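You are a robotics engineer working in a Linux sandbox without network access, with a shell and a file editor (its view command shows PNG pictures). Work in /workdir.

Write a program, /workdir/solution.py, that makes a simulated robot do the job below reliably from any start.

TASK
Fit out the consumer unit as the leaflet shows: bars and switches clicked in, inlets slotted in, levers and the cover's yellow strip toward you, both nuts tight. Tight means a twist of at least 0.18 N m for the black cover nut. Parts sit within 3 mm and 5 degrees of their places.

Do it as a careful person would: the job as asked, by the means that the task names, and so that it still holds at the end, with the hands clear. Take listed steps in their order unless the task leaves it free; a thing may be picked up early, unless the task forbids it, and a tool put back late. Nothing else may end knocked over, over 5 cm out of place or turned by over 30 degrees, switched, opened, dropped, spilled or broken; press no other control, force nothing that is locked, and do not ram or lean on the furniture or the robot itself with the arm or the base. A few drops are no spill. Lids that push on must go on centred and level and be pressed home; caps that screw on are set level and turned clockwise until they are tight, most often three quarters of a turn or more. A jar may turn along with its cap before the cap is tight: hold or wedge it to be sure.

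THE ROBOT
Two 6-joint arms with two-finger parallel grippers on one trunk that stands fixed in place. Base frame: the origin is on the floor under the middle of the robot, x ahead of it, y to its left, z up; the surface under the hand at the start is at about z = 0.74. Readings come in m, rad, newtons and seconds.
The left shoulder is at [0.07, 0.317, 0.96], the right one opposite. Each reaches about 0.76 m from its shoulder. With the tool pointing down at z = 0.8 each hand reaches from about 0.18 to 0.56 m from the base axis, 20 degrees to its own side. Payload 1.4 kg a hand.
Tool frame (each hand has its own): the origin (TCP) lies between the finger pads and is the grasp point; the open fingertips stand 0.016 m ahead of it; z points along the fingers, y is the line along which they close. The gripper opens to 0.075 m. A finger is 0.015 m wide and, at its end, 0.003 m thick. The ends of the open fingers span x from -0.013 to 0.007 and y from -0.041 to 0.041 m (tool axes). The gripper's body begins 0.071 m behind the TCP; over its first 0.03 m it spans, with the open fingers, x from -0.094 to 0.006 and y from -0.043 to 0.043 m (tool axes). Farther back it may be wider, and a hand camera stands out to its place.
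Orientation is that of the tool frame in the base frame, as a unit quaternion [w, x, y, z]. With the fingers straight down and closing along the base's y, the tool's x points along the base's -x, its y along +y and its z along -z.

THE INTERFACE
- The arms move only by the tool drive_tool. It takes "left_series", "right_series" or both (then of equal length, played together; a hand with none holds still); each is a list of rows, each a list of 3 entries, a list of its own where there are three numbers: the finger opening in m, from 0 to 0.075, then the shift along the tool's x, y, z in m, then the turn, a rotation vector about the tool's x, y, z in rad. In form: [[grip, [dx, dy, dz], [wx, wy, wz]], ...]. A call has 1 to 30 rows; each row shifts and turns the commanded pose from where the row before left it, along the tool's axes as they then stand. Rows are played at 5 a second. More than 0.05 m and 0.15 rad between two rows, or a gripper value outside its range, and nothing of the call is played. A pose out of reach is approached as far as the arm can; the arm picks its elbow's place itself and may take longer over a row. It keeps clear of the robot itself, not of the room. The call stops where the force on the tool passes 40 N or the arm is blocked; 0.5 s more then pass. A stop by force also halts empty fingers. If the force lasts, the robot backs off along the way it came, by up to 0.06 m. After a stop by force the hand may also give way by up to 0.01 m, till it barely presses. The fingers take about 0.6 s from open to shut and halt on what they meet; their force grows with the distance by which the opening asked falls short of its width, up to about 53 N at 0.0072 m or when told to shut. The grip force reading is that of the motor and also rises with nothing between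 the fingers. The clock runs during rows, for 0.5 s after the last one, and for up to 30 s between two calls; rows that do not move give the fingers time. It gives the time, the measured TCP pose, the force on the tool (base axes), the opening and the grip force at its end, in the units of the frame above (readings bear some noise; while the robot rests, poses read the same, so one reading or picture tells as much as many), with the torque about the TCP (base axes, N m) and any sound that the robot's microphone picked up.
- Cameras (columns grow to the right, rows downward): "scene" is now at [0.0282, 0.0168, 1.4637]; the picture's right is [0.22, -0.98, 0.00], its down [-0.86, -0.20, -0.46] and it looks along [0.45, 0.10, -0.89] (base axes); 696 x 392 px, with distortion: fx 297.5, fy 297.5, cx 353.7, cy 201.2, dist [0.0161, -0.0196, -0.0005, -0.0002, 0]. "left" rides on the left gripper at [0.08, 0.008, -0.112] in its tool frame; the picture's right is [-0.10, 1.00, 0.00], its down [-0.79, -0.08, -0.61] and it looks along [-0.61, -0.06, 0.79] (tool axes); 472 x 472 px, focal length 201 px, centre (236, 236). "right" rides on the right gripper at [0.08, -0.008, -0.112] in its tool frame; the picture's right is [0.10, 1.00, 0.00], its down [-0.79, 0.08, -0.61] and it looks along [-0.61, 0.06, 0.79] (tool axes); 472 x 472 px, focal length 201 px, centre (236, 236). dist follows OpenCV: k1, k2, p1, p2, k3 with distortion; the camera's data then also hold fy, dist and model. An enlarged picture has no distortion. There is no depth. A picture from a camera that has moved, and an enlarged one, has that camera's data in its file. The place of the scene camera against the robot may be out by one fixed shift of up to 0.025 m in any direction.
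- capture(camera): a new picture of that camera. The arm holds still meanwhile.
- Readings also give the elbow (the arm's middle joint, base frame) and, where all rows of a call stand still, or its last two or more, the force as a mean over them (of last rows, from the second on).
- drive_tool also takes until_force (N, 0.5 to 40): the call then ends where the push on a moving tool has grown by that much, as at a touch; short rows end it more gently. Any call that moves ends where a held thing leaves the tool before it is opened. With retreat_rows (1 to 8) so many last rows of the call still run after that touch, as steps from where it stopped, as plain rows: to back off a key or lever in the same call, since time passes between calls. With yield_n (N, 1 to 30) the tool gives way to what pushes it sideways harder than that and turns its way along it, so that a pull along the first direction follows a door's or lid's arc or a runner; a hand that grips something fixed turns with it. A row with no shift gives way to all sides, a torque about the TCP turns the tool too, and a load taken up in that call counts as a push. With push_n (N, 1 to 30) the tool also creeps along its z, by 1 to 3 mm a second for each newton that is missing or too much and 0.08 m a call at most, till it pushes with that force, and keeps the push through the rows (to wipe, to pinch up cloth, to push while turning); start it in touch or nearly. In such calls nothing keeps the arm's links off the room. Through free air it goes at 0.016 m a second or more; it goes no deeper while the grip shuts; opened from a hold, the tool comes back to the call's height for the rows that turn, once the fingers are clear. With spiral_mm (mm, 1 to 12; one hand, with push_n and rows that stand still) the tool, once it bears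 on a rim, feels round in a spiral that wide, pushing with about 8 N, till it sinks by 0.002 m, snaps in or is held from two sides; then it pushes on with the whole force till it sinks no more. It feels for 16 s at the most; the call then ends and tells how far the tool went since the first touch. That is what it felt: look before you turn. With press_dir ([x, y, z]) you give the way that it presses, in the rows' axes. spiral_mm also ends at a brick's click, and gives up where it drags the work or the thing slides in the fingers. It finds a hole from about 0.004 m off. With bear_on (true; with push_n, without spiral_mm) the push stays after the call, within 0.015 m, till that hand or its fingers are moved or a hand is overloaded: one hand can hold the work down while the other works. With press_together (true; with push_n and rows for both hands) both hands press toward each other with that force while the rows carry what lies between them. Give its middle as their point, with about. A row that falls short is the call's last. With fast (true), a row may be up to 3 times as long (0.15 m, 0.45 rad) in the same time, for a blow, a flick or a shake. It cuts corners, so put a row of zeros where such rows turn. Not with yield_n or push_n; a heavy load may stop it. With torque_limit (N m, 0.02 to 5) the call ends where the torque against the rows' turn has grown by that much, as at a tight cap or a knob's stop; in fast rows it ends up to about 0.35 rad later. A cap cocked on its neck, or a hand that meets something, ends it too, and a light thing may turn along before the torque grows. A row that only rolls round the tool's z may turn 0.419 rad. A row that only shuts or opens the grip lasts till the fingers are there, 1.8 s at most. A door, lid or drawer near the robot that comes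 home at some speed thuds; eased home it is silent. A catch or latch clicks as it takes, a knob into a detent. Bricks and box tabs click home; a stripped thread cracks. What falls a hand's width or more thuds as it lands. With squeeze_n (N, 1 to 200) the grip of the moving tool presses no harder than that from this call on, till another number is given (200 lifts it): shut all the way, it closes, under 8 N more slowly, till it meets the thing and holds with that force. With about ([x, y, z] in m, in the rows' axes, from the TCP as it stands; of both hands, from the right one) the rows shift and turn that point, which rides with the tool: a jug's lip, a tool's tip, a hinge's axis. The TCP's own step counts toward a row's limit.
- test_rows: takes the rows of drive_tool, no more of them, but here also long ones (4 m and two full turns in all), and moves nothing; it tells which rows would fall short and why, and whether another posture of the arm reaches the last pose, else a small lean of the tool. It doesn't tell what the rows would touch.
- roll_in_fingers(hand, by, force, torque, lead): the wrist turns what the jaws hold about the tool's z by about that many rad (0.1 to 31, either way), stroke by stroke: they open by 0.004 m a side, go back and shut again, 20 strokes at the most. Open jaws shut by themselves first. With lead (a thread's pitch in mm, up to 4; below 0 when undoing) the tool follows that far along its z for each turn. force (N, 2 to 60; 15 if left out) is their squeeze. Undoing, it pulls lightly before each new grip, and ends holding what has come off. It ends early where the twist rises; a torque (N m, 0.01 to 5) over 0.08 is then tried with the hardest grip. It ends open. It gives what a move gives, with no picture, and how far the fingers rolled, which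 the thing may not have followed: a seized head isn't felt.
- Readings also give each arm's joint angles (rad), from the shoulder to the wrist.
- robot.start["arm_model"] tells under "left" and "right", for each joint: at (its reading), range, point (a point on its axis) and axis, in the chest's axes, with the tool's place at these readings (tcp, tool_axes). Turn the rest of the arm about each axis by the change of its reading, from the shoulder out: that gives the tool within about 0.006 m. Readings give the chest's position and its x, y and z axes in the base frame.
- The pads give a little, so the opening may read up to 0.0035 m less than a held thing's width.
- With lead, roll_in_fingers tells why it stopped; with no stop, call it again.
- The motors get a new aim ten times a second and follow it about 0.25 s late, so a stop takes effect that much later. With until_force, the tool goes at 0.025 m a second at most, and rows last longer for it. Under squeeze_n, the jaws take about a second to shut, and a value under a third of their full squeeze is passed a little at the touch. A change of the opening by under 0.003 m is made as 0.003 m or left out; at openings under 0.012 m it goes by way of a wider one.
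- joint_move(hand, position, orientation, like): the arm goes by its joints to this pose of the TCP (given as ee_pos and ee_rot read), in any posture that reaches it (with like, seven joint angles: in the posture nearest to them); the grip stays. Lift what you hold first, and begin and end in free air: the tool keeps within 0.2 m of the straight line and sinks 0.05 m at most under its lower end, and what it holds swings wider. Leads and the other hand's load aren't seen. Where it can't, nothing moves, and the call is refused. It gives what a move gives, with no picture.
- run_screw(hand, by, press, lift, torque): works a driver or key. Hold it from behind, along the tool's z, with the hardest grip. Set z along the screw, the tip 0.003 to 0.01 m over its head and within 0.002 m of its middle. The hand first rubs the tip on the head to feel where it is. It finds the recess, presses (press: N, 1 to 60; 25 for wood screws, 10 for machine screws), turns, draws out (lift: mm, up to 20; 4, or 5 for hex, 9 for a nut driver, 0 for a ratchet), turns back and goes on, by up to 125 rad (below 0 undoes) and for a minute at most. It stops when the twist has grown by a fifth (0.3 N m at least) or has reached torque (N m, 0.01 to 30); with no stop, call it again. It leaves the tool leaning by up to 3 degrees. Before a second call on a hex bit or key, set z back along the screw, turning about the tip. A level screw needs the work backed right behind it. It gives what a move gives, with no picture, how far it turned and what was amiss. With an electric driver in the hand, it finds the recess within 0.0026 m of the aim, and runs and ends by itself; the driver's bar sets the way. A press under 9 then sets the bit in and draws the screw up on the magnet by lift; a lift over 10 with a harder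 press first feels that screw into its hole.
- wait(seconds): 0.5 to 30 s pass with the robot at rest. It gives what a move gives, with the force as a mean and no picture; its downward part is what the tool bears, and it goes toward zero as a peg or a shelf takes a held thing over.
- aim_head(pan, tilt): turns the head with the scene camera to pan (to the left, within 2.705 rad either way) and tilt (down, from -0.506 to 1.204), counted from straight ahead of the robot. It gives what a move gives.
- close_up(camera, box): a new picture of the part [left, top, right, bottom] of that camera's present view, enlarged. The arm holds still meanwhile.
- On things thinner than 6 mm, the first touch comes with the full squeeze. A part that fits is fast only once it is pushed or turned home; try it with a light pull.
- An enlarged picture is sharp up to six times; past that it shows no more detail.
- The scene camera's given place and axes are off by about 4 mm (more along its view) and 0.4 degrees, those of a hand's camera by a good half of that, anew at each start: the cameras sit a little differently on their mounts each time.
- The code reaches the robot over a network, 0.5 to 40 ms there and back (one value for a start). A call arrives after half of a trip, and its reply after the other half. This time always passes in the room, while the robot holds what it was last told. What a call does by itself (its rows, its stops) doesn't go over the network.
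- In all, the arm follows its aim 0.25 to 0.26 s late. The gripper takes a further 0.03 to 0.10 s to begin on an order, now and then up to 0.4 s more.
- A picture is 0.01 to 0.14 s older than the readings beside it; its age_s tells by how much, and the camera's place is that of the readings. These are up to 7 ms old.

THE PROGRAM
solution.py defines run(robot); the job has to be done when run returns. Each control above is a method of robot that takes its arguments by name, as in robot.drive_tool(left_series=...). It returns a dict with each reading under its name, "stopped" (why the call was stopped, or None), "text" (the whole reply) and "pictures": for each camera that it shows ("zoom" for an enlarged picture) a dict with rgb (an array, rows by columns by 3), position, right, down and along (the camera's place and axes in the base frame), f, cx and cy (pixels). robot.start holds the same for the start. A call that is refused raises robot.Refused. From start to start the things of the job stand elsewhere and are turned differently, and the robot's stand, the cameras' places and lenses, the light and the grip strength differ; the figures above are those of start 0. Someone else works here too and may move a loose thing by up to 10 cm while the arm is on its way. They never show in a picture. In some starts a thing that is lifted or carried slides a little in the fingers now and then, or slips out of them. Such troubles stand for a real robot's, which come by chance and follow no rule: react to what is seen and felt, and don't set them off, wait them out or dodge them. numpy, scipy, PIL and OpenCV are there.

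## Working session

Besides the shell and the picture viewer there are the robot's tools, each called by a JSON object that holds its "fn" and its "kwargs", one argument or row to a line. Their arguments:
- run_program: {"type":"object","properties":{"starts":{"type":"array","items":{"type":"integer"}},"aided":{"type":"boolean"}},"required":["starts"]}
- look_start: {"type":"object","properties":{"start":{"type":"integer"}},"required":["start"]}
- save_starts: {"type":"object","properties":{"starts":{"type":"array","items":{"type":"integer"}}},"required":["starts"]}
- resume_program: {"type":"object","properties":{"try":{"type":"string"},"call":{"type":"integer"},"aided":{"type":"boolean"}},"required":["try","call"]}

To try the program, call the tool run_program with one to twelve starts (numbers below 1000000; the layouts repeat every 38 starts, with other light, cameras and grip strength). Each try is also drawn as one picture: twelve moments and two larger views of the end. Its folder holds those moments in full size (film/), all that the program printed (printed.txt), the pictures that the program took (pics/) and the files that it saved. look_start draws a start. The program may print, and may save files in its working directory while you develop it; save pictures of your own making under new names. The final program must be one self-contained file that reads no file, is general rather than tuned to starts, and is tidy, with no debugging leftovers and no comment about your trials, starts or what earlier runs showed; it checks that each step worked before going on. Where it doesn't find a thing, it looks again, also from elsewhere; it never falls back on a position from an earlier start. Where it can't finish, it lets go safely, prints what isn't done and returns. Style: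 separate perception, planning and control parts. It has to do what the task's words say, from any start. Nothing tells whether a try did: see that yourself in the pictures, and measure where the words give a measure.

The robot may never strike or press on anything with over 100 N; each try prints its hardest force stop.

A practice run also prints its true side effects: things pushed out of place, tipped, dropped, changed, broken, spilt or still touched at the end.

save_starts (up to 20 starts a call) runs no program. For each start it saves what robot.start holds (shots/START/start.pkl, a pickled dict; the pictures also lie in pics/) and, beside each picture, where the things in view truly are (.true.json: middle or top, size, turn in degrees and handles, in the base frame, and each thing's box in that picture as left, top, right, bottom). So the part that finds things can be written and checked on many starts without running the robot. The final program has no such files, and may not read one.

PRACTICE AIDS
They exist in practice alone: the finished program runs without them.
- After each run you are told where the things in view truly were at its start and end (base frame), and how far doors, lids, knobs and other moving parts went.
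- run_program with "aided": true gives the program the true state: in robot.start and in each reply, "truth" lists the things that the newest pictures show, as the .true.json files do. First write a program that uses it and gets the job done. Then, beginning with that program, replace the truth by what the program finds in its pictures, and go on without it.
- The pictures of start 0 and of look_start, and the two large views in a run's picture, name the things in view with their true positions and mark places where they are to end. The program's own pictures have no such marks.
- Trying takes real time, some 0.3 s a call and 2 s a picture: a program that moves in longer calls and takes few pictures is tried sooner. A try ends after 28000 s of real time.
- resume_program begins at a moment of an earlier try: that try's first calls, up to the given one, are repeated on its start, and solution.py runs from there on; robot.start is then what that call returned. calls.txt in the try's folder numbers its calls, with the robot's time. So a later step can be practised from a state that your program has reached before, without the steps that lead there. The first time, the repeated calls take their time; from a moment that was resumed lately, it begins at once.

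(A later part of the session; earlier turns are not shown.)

{"fn": "run_program", "kwargs": {
  "starts": [113,114,115,117,118,120,122,123]
}}

```text
start 113: the program ran to its end; ended at 2092 s after 1155 calls; force stops 0; side effects: none; picture: runs/055_start113/film.png
truly, at the start (base frame, m): cable inlet middle [0.667, 0.215, 0.758], turned -132.0 degrees; cable inlet middle [0.4, -0.105, 0.758], turned 64.0 degrees; cable inlet middle [0.327, -0.137, 0.758], turned -112.0 degrees; cable inlet middle [0.352, -0.184, 0.758], turned 7.0 degrees; white front cover middle [0.568, -0.415, 0.763], turned -151.0 degrees; red main switch middle [0.457, 0.433, 0.758], turned 168.0 degrees; blue earth leakage switch middle [0.406, 0.266, 0.758], turned 20.0 degrees; narrow circuit breaker middle [0.61, 0.101, 0.776], turned -79.0 degrees; narrow circuit breaker middle [0.473, 0.346, 0.776], turned -98.0 degrees; narrow circuit breaker middle [0.482, 0.278, 0.776], turned -86.0 degrees; blue earth leakage switch middle [0.778, 0.281, 0.758], turned 165.0 degrees; narrow circuit breaker middle [0.574, 0.231, 0.776], turned -111.0 degrees; narrow circuit breaker middle [0.443, 0.165, 0.776], turned -73.0 degrees; narrow circuit breaker middle [0.488, 0.106, 0.776], turned -64.0 degrees; green earth bar middle [0.373, -0.012, 0.746], turned 72.0 degrees; blue neutral bar middle [0.349, 0.376, 0.746], turned 171.0 degrees
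truly, at the end (base frame, m): cable inlet middle [0.636, -0.169, 0.762], turned 95.0 degrees; cable inlet middle [0.624, -0.001, 0.762], turned 94.0 degrees; cable inlet middle [0.632, -0.113, 0.762], turned 95.0 degrees; cable inlet middle [0.628, -0.057, 0.762], turned -86.0 degrees; white front cover middle [0.55, -0.09, 0.785], turned -86.0 degrees; red main switch middle [0.543, 0.0, 0.783], turned -86.0 degrees; blue earth leakage switch middle [0.546, -0.037, 0.783], turned -85.0 degrees; narrow circuit breaker middle [0.558, -0.191, 0.783], turned -86.0 degrees; narrow circuit breaker middle [0.55, -0.082, 0.783], turned -86.0 degrees; narrow circuit breaker middle [0.551, -0.1, 0.782], turned -86.0 degrees; blue earth leakage switch middle [0.553, -0.127, 0.782], turned -86.0 degrees; narrow circuit breaker middle [0.557, -0.173, 0.783], turned -86.0 degrees; narrow circuit breaker middle [0.548, -0.064, 0.783], turned -86.0 degrees; narrow circuit breaker middle [0.555, -0.155, 0.783], turned -86.0 degrees; green earth bar middle [0.478, -0.016, 0.756], turned 94.0 degrees; blue neutral bar middle [0.485, -0.096, 0.756], turned 94.0 degrees
The consumer unit is fitted out.

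start 114: the program ran to its end; ended at 1546 s after 883 calls; force stops 0; side effects: none; picture: runs/055_start114/film.png
truly, at the start (base frame, m): cable inlet middle [0.425, 0.303, 0.758], turned 15.0 degrees; cable inlet middle [0.506, -0.029, 0.758], turned -53.0 degrees; cable inlet middle [0.258, 0.074, 0.758], turned -127.0 degrees; cable inlet middle [0.305, 0.14, 0.758], turned -113.0 degrees; white front cover middle [0.497, -0.259, 0.763], turned 166.0 degrees; red main switch middle [0.189, 0.457, 0.758], turned 89.0 degrees; blue earth leakage switch middle [0.651, 0.478, 0.758], turned 16.0 degrees; narrow circuit breaker middle [0.495, 0.404, 0.776], turned -50.0 degrees; narrow circuit breaker middle [0.344, 0.549, 0.776], turned -86.0 degrees; narrow circuit breaker middle [0.303, 0.475, 0.776], turned -78.0 degrees; blue earth leakage switch middle [0.537, 0.286, 0.758], turned -164.0 degrees; narrow circuit breaker middle [0.334, 0.437, 0.776], turned -79.0 degrees; narrow circuit breaker middle [0.35, 0.391, 0.776], turned -83.0 degrees; narrow circuit breaker middle [0.279, 0.309, 0.776], turned -94.0 degrees; green earth bar middle [0.189, 0.551, 0.746], turned -145.0 degrees; blue neutral bar middle [0.451, 0.605, 0.746], turned -13.0 degrees
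truly, at the end (base frame, m): white front cover middle [0.424, 0.136, 0.785], turned -78.0 degrees; red main switch middle [0.405, 0.225, 0.783], turned -78.0 degrees; blue earth leakage switch middle [0.432, 0.1, 0.783], turned -78.0 degrees; narrow circuit breaker middle [0.438, 0.074, 0.783], turned -78.0 degrees; narrow circuit breaker middle [0.446, 0.038, 0.783], turned -78.0 degrees; narrow circuit breaker middle [0.442, 0.056, 0.783], turned -78.0 degrees; blue earth leakage switch middle [0.413, 0.189, 0.783], turned -78.0 degrees; narrow circuit breaker middle [0.426, 0.127, 0.783], turned -78.0 degrees; narrow circuit breaker middle [0.422, 0.145, 0.783], turned -78.0 degrees; narrow circuit breaker middle [0.418, 0.163, 0.783], turned -78.0 degrees; blue neutral bar middle [0.36, 0.122, 0.756], turned -78.0 degrees; black cover nut middle [0.395, 0.271, 0.809], turned -24.0 degrees; black cover nut middle [0.454, 0.001, 0.809], turned 101.0 degrees
Setback at the breaker (part 15): the left arm fell short: stopped in row 6 (left hand): the held thing left the tool; the commanded pose is now the measured one.
The consumer unit is fitted out.

start 115: the program ran to its end; ended at 1786 s after 1005 calls; force stops 0; side effects: none; picture: runs/055_start115/film.png
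truly, at the start (base frame, m): cable inlet middle [0.284, -0.128, 0.758], turned 36.0 degrees; cable inlet middle [0.33, 0.034, 0.758], turned -116.0 degrees; cable inlet middle [0.291, -0.05, 0.758], turned -121.0 degrees; cable inlet middle [0.28, 0.126, 0.758], turned 31.0 degrees; white front cover middle [0.416, -0.488, 0.763], turned -41.0 degrees; red main switch middle [0.472, 0.44, 0.758], turned 33.0 degrees; blue earth leakage switch middle [0.564, 0.279, 0.758], turned -79.0 degrees; narrow circuit breaker middle [0.545, 0.075, 0.776], turned -115.0 degrees; narrow circuit breaker middle [0.433, 0.315, 0.776], turned -108.0 degrees; narrow circuit breaker middle [0.446, 0.271, 0.776], turned -94.0 degrees; blue earth leakage switch middle [0.611, 0.386, 0.758], turned -174.0 degrees; narrow circuit breaker middle [0.445, 0.232, 0.776], turned -102.0 degrees; narrow circuit breaker middle [0.502, 0.152, 0.776], turned -83.0 degrees; narrow circuit breaker middle [0.412, 0.107, 0.776], turned -105.0 degrees; green earth bar middle [0.646, 0.226, 0.746], turned 25.0 degrees; blue neutral bar middle [0.348, 0.266, 0.746], turned 163.0 degrees
truly, at the end (base frame, m): cable inlet middle [0.543, -0.082, 0.762], turned -94.0 degrees; cable inlet middle [0.547, -0.025, 0.762], turned -95.0 degrees; cable inlet middle [0.54, -0.138, 0.762], turned 86.0 degrees; cable inlet middle [0.536, -0.194, 0.762], turned -94.0 degrees; white front cover middle [0.461, -0.104, 0.785], turned -94.0 degrees; red main switch middle [0.468, -0.013, 0.783], turned -94.0 degrees; blue earth leakage switch middle [0.459, -0.141, 0.783], turned -94.0 degrees; narrow circuit breaker middle [0.462, -0.095, 0.782], turned -95.0 degrees; narrow circuit breaker middle [0.458,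 -0.168, 0.783], turned -94.0 degrees; narrow circuit breaker middle [0.457, -0.186, 0.783], turned -94.0 degrees; blue earth leakage switch middle [0.465, -0.05, 0.782], turned -94.0 degrees; narrow circuit breaker middle [0.461, -0.113, 0.783], turned -94.0 degrees; narrow circuit breaker middle [0.455, -0.204, 0.783], turned -94.0 degrees; narrow circuit breaker middle [0.464, -0.077, 0.782], turned -94.0 degrees; green earth bar middle [0.401, -0.02, 0.756], turned -94.0 degrees; blue neutral bar middle [0.391, -0.18, 0.756], turned 86.0 degrees
The consumer unit is fitted out.

start 117: the program ran to its end; ended at 1832 s after 1031 calls; force stops 0; side effects: none; picture: runs/055_start117/film.png
truly, at the start (base frame, m): cable inlet middle [0.658, 0.02, 0.758], turned -162.0 degrees; cable inlet middle [0.385, -0.044, 0.758], turned 57.0 degrees; cable inlet middle [0.517, -0.233, 0.758], turned 160.0 degrees; cable inlet middle [0.357, -0.29, 0.758], turned -167.0 degrees; white front cover middle [0.585, -0.404, 0.763], turned -169.0 degrees; red main switch middle [0.65, 0.397, 0.758], turned -109.0 degrees; blue earth leakage switch middle [0.364, 0.096, 0.758], turned 97.0 degrees; narrow circuit breaker middle [0.589, 0.177, 0.776], turned -91.0 degrees; narrow circuit breaker middle [0.441, 0.424, 0.776], turned -57.0 degrees; narrow circuit breaker middle [0.347, 0.275, 0.776], turned -111.0 degrees; blue earth leakage switch middle [0.659, 0.273, 0.776], turned -94.0 degrees; narrow circuit breaker middle [0.478, 0.301, 0.776], turned -107.0 degrees; narrow circuit breaker middle [0.484, 0.222, 0.776], turned -87.0 degrees; narrow circuit breaker middle [0.485, 0.18, 0.776], turned -80.0 degrees; green earth bar middle [0.385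, 0.184, 0.746], turned 93.0 degrees; blue neutral bar middle [0.313, 0.381, 0.746], turned -147.0 degrees
truly, at the end (base frame, m): cable inlet middle [0.622, -0.103, 0.762], turned 96.0 degrees; cable inlet middle [0.605, 0.064, 0.762], turned 96.0 degrees; white front cover middle [0.533, -0.027, 0.785], turned -84.0 degrees; red main switch middle [0.524, 0.063, 0.783], turned -84.0 degrees; blue earth leakage switch middle [0.528, 0.027, 0.783], turned -84.0 degrees; narrow circuit breaker middle [0.544, -0.127, 0.783], turned -84.0 degrees; narrow circuit breaker middle [0.531, 0.0, 0.783], turned -83.0 degrees; narrow circuit breaker middle [0.535, -0.037, 0.783], turned -84.0 degrees; blue earth leakage switch middle [0.537, -0.064, 0.783], turned -84.0 degrees; narrow circuit breaker middle [0.54, -0.091, 0.783], turned -84.0 degrees; narrow circuit breaker middle [0.542, -0.109, 0.783], turned -84.0 degrees; narrow circuit breaker middle [0.533, -0.019, 0.783], turned -84.0 degrees; green earth bar middle [0.46, 0.045, 0.756], turned -84.0 degrees; blue neutral bar middle [0.476, -0.114, 0.756], turned 96.0 degrees; black cover nut middle [0.548, -0.165, 0.809], turned 146.0 degrees; black cover nut middle [0.519, 0.11, 0.809], turned -85.0 degrees
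Setback at the leakage switch (part 9): a leakage switch is no longer where it was.
The consumer unit is fitted out.

start 118: the program ran to its end; ended at 1803 s after 1014 calls; force stops 0; side effects: none; picture: runs/055_start118/film.png
truly, at the start (base frame, m): cable inlet middle [0.379, -0.09, 0.758], turned -175.0 degrees; cable inlet middle [0.408, -0.17, 0.758], turned 154.0 degrees; cable inlet middle [0.358, 0.011, 0.758], turned 33.0 degrees; cable inlet middle [0.359, 0.173, 0.758], turned 36.0 degrees; white front cover middle [0.568, -0.348, 0.763], turned 29.0 degrees; red main switch middle [0.401, 0.539, 0.758], turned 12.0 degrees; blue earth leakage switch middle [0.612, 0.46, 0.758], turned 97.0 degrees; narrow circuit breaker middle [0.612, 0.225, 0.776], turned -69.0 degrees; narrow circuit breaker middle [0.379, 0.419, 0.776], turned -80.0 degrees; narrow circuit breaker middle [0.396, 0.374, 0.776], turned -78.0 degrees; blue earth leakage switch middle [0.607, 0.292, 0.776], turned -82.0 degrees; narrow circuit breaker middle [0.521, 0.387, 0.776], turned -81.0 degrees; narrow circuit breaker middle [0.489, 0.314, 0.776], turned -89.0 degrees; narrow circuit breaker middle [0.479, 0.256, 0.776], turned -102.0 degrees; green earth bar middle [0.638, 0.379, 0.746], turned 22.0 degrees; blue neutral bar middle [0.319, 0.48, 0.746], turned 61.0 degrees
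truly, at the end (base frame, m): white front cover middle [0.538, 0.02, 0.785], turned -85.0 degrees; red main switch middle [0.53, 0.11, 0.783], turned -84.0 degrees; blue earth leakage switch middle [0.541, -0.017, 0.783], turned -85.0 degrees; narrow circuit breaker middle [0.547, -0.08, 0.783], turned -85.0 degrees; narrow circuit breaker middle [0.544, -0.044, 0.783], turned -85.0 degrees; narrow circuit breaker middle [0.536, 0.046, 0.783], turned -84.0 degrees; blue earth leakage switch middle [0.533, 0.074, 0.783], turned -85.0 degrees; narrow circuit breaker middle [0.545, -0.062, 0.783], turned -85.0 degrees; narrow circuit breaker middle [0.537, 0.028, 0.783], turned -85.0 degrees; narrow circuit breaker middle [0.539, 0.01, 0.783], turned -85.0 degrees; green earth bar middle [0.465, 0.093, 0.756], turned 96.0 degrees; blue neutral bar middle [0.479, -0.066, 0.756], turned 95.0 degrees; black cover nut middle [0.526, 0.157, 0.809], turned 47.0 degrees; black cover nut middle [0.55, -0.118, 0.809], turned 85.0 degrees
The consumer unit is fitted out.

start 120: the program ran to its end; ended at 1754 s after 1030 calls; force stops 0; side effects: none; picture: runs/055_start120/film.png
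truly, at the start (base frame, m): cable inlet middle [0.267, 0.005, 0.758], turned -141.0 degrees; cable inlet middle [0.21, 0.071, 0.758], turned 76.0 degrees; cable inlet middle [0.314, -0.076, 0.758], turned 45.0 degrees; cable inlet middle [0.407, -0.273, 0.758], turned -155.0 degrees; white front cover middle [0.436, -0.52, 0.763], turned -158.0 degrees; red main switch middle [0.526, 0.439, 0.758], turned 118.0 degrees; blue earth leakage switch middle [0.457, 0.263, 0.758], turned 172.0 degrees; narrow circuit breaker middle [0.51, 0.105, 0.776], turned -87.0 degrees; narrow circuit breaker middle [0.385, 0.345, 0.776], turned -76.0 degrees; narrow circuit breaker middle [0.298, 0.263, 0.776], turned -81.0 degrees; blue earth leakage switch middle [0.64, 0.223, 0.758], turned 172.0 degrees; narrow circuit breaker middle [0.288, 0.143, 0.776], turned -111.0 degrees; narrow circuit breaker middle [0.327, 0.209, 0.776], turned -75.0 degrees; narrow circuit breaker middle [0.469, 0.16, 0.776], turned -76.0 degrees; green earth bar middle [0.198, 0.208, 0.746], turned 69.0 degrees; blue neutral bar middle [0.214, 0.317, 0.746], turned 100.0 degrees
truly, at the end (base frame, m): cable inlet middle [0.511, -0.006, 0.762], turned -88.0 degrees; cable inlet middle [0.513, -0.061, 0.762], turned 92.0 degrees; cable inlet middle [0.515, -0.117, 0.762], turned -89.0 degrees; white front cover middle [0.435, -0.091, 0.785], turned -88.0 degrees; red main switch middle [0.431, -0.002, 0.783], turned -88.0 degrees; blue earth leakage switch middle [0.432, -0.038, 0.783], turned -88.0 degrees; narrow circuit breaker middle [0.438, -0.193, 0.783], turned -88.0 degrees; narrow circuit breaker middle [0.437, -0.156, 0.783], turned -88.0 degrees; narrow circuit breaker middle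 [0.435, -0.102, 0.783], turned -88.0 degrees; blue earth leakage switch middle [0.436, -0.129, 0.783], turned -88.0 degrees; narrow circuit breaker middle [0.438, -0.174, 0.783], turned -88.0 degrees; narrow circuit breaker middle [0.433, -0.065, 0.783], turned -88.0 degrees; narrow circuit breaker middle [0.434, -0.083, 0.783], turned -88.0 degrees; black cover nut middle [0.429, 0.045, 0.809], turned -51.0 degrees; black cover nut middle [0.44, -0.23, 0.809], turned 171.0 degrees
Setback at the earth bar (part 1): the earth bar is not where it should be.
The consumer unit is fitted out.

start 122: the program ran to its end; ended at 1794 s after 1042 calls; force stops 0; side effects: none; picture: runs/055_start122/film.png
truly, at the start (base frame, m): cable inlet middle [0.299, -0.151, 0.758], turned 155.0 degrees; cable inlet middle [0.236, -0.233, 0.758], turned 21.0 degrees; cable inlet middle [0.323, -0.297, 0.758], turned 65.0 degrees; cable inlet middle [0.379, -0.357, 0.758], turned 148.0 degrees; white front cover middle [0.343, -0.52, 0.763], turned -22.0 degrees; red main switch middle [0.715, 0.201, 0.758], turned 22.0 degrees; blue earth leakage switch middle [0.738, 0.314, 0.758], turned -108.0 degrees; narrow circuit breaker middle [0.662, 0.03, 0.776], turned -108.0 degrees; narrow circuit breaker middle [0.535, 0.303, 0.776], turned -102.0 degrees; narrow circuit breaker middle [0.517, 0.251, 0.776], turned -102.0 degrees; blue earth leakage switch middle [0.634, -0.025, 0.758], turned 23.0 degrees; narrow circuit breaker middle [0.503, 0.165, 0.776], turned -95.0 degrees; narrow circuit breaker middle [0.482, 0.126, 0.776], turned -109.0 degrees; narrow circuit breaker middle [0.351, 0.081, 0.776], turned -128.0 degrees; green earth bar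 middle [0.449, 0.347, 0.746], turned -148.0 degrees; blue neutral bar middle [0.418, 0.234, 0.746], turned -98.0 degrees
truly, at the end (base frame, m): cable inlet middle [0.52, -0.256, 0.762], turned 76.0 degrees; cable inlet middle [0.534, -0.202, 0.762], turned -104.0 degrees; cable inlet middle [0.548, -0.147, 0.762], turned 75.0 degrees; cable inlet middle [0.562, -0.093, 0.762], turned 76.0 degrees; white front cover middle [0.464, -0.156, 0.785], turned -104.0 degrees; red main switch middle [0.486, -0.067, 0.783], turned -104.0 degrees; blue earth leakage switch middle [0.477, -0.102, 0.783], turned -104.0 degrees; narrow circuit breaker middle [0.448, -0.217, 0.783], turned -104.0 degrees; narrow circuit breaker middle [0.439, -0.252, 0.783], turned -105.0 degrees; narrow circuit breaker middle [0.462, -0.164, 0.783], turned -104.0 degrees; blue earth leakage switch middle [0.455, -0.19, 0.783], turned -104.0 degrees; narrow circuit breaker middle [0.444, -0.234, 0.783], turned -105.0 degrees; narrow circuit breaker middle [0.466, -0.146, 0.782], turned -105.0 degrees; narrow circuit breaker middle [0.471, -0.129, 0.782], turned -104.0 degrees; black cover nut middle [0.43, -0.289, 0.809], turned 25.0 degrees; black cover nut middle [0.498, -0.021, 0.809], turned 109.0 degrees
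The consumer unit is fitted out.

start 123: the program ran to its end; ended at 1691 s after 958 calls; force stops 0; side effects: none; picture: runs/055_start123/film.png
truly, at the start (base frame, m): cable inlet middle [0.339, 0.07, 0.758], turned -3.0 degrees; cable inlet middle [0.315, -0.083, 0.758], turned 133.0 degrees; cable inlet middle [0.393, -0.165, 0.758], turned -13.0 degrees; cable inlet middle [0.36, -0.087, 0.758], turned -81.0 degrees; white front cover middle [0.546, -0.371, 0.763], turned 34.0 degrees; red main switch middle [0.302, 0.515, 0.758], turned 113.0 degrees; blue earth leakage switch middle [0.597, 0.468, 0.758], turned 33.0 degrees; narrow circuit breaker middle [0.643, 0.149, 0.776], turned -48.0 degrees; narrow circuit breaker middle [0.423, 0.47, 0.776], turned -82.0 degrees; narrow circuit breaker middle [0.512, 0.279, 0.776], turned -62.0 degrees; blue earth leakage switch middle [0.27, 0.297, 0.758], turned 97.0 degrees; narrow circuit breaker middle [0.4, 0.331, 0.776], turned -76.0 degrees; narrow circuit breaker middle [0.4, 0.273, 0.776], turned -85.0 degrees; narrow circuit breaker middle [0.468, 0.213, 0.776], turned -95.0 degrees; green earth bar middle [0.268, 0.183, 0.746], turned 158.0 degrees; blue neutral bar middle [0.338, 0.003, 0.746], turned -11.0 degrees
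truly, at the end (base frame, m): white front cover middle [0.493, 0.012, 0.785], turned -80.0 degrees; red main switch middle [0.477, 0.102, 0.783], turned -80.0 degrees; blue earth leakage switch middle [0.498, -0.024, 0.783], turned -80.0 degrees; narrow circuit breaker middle [0.509, -0.087, 0.783], turned -81.0 degrees; narrow circuit breaker middle [0.506, -0.069, 0.783], turned -81.0 degrees; narrow circuit breaker middle [0.494, 0.003, 0.783], turned -80.0 degrees; blue earth leakage switch middle [0.483, 0.066, 0.783], turned -80.0 degrees; narrow circuit breaker middle [0.491, 0.021, 0.783], turned -80.0 degrees; narrow circuit breaker middle [0.488, 0.039, 0.783], turned -81.0 degrees; narrow circuit breaker middle [0.503, -0.051, 0.782], turned -80.0 degrees; black cover nut middle [0.515, -0.124, 0.809], turned 114.0 degrees; black cover nut middle [0.469, 0.148, 0.809], turned -93.0 degrees
The consumer unit is fitted out.
```

```bash
cd /workdir/runs; cp ../solution.py ../dev/final_v2.py; cat ../dev/open_unit.py; python3 ../dev/open_unit.py 055_start113:0.55:-0.09 055_start114:0.424:0.136 055_start115:0.461:-0.104 055_start117:0.533:-0.027 055_start118:0.538:0.02 055_start120:0.435:-0.091 055_start122:0.464:-0.156 055_start123:0.493:0.012; ls 055_start113/film; grep -c . 055_start113/calls.txt; tail -3 055_start113/calls.txt | cut -c1-200
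```

```text
# last scene picture of each run in which the unit is still open: crop round the unit
import sys,glob,json,cv2,numpy as np
def load(f): return json.load(open(f)), cv2.imread(f[:-4]+'png')
def proj(d,P):
    R=np.array([d['right'],d['down'],d['along']]); L=(P-np.array(d['position']))@R.T
    return L[...,:2]/L[...,2:]*d['f']+[d['cx'],d['cy']]
out=[]
for a in sys.argv[1:]:
    run,x,y=a.split(':'); x,y=float(x),float(y)
    fs=sorted(glob.glob('/workdir/runs/%s/pics/*_zoom.json'%run),key=lambda f:int(f.split('/')[-1].split('_')[0]))
    fs=[f for f in fs if json.load(open(f))['position'][2]>1.35]
    n=lambda f:int(f.split('/')[-1].split('_')[0])
    groups=[]
    for f in fs:
        if groups and n(f)-n(groups[-1][-1])==1: groups[-1].append(f)
        else: groups.append([f])
    X,Y=np.mgrid[x+.16:x-.12:-.0007,y+.2:y-.2:-.0007]; P=np.dstack([X,Y,0*X+.75])
    for g in groups[::-1]:
        im=np.zeros(X.shape+(3,),np.uint8)
        for f in g:
            d,rgb=load(f); cv2.remap(rgb,proj(d,P).astype(np.float32),None,cv2.INTER_CUBIC,im,cv2.BORDER_TRANSPARENT)
        b,gr,r=[im[...,k].astype(int) for k in range(3)]
        if ((gr>r+15)&(gr>b+15)).sum()>200: break
    cv2.putText(im,'%s #%d'%(run,n(g[0])),(5,18),0,.55,(0,255,255),1); out.append(cv2.resize(im,(571,400)))
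while len(out)%3: out.append(0*out[0])
cv2.imwrite('/tmp/chk/open.png',np.vstack([np.hstack(out[k:k+3]) for k in range(0,len(out),3)]))
00_0s.png
01_47s.png
02_109s.png
03_190s.png
04_302s.png
05_463s.png
06_717s.png
07_892s.png
08_1106s.png
09_1363s.png
10_1775s.png
11_2092s.png
1155
1153 2084.6 s joint_move
1154 2091.2 s drive_tool
1155 2092.4 s drive_tool
```

View /tmp/chk/open.png

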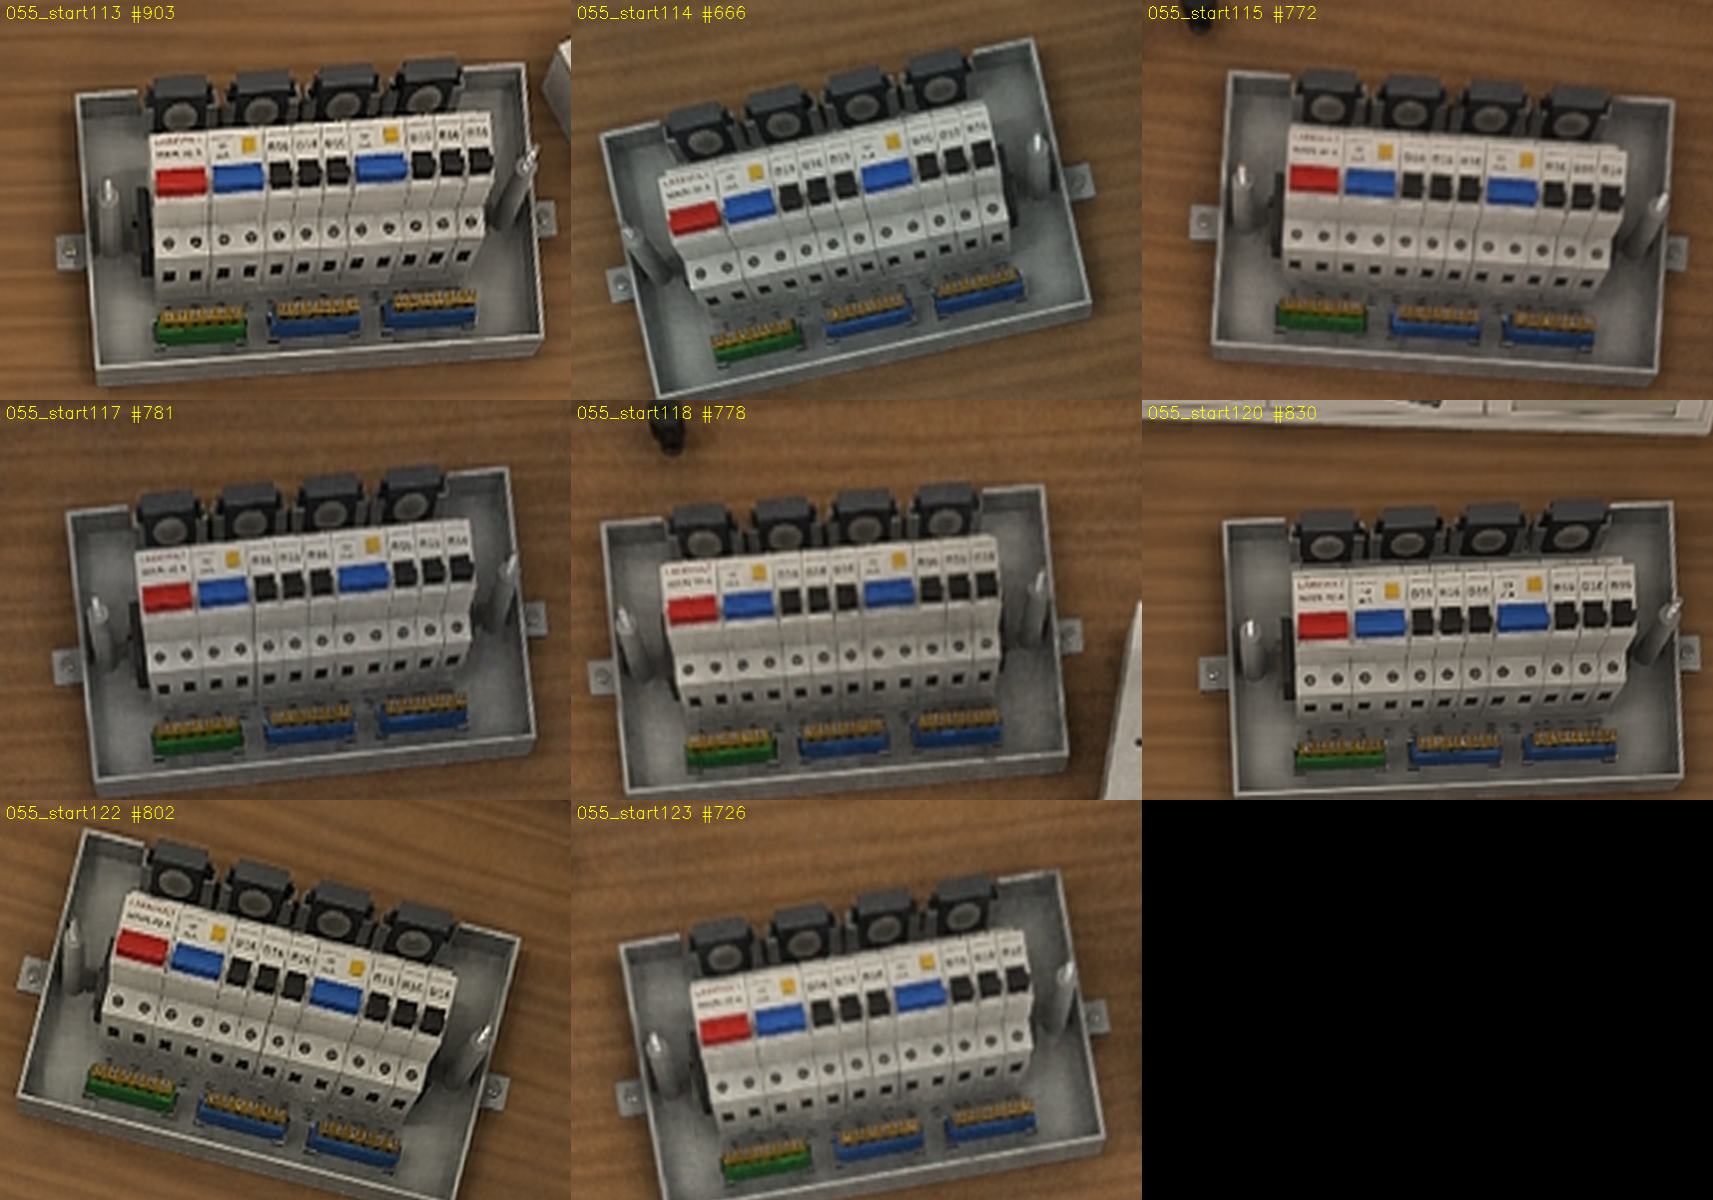

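```bash
cd /workdir/runs; python3 -c "
import cv2
im=cv2.imread('055_start113/film.png'); print(im.shape, cv2.imread('055_start113/film/11_2092s.png').shape)"; ls 055_start113; cat ../dev/nt.sh
```

```text
(1000, 1280, 3) (400, 640, 3)
calls.txt
film
film.png
pics
printed.txt
solution.py
#!/bin/bash
# nt.sh RUN part ntail
awk "/\(part $2\) call/{f=1} /\(part $(($2+1))\) call/{f=0} f" /workdir/runs/$1/log.txt | grep -E "twist|TROUBLE|stroke|crack" | tail -${3:-8} | sed 's/  */ /g; s/\[ /[/g' | cut -c1-130
```

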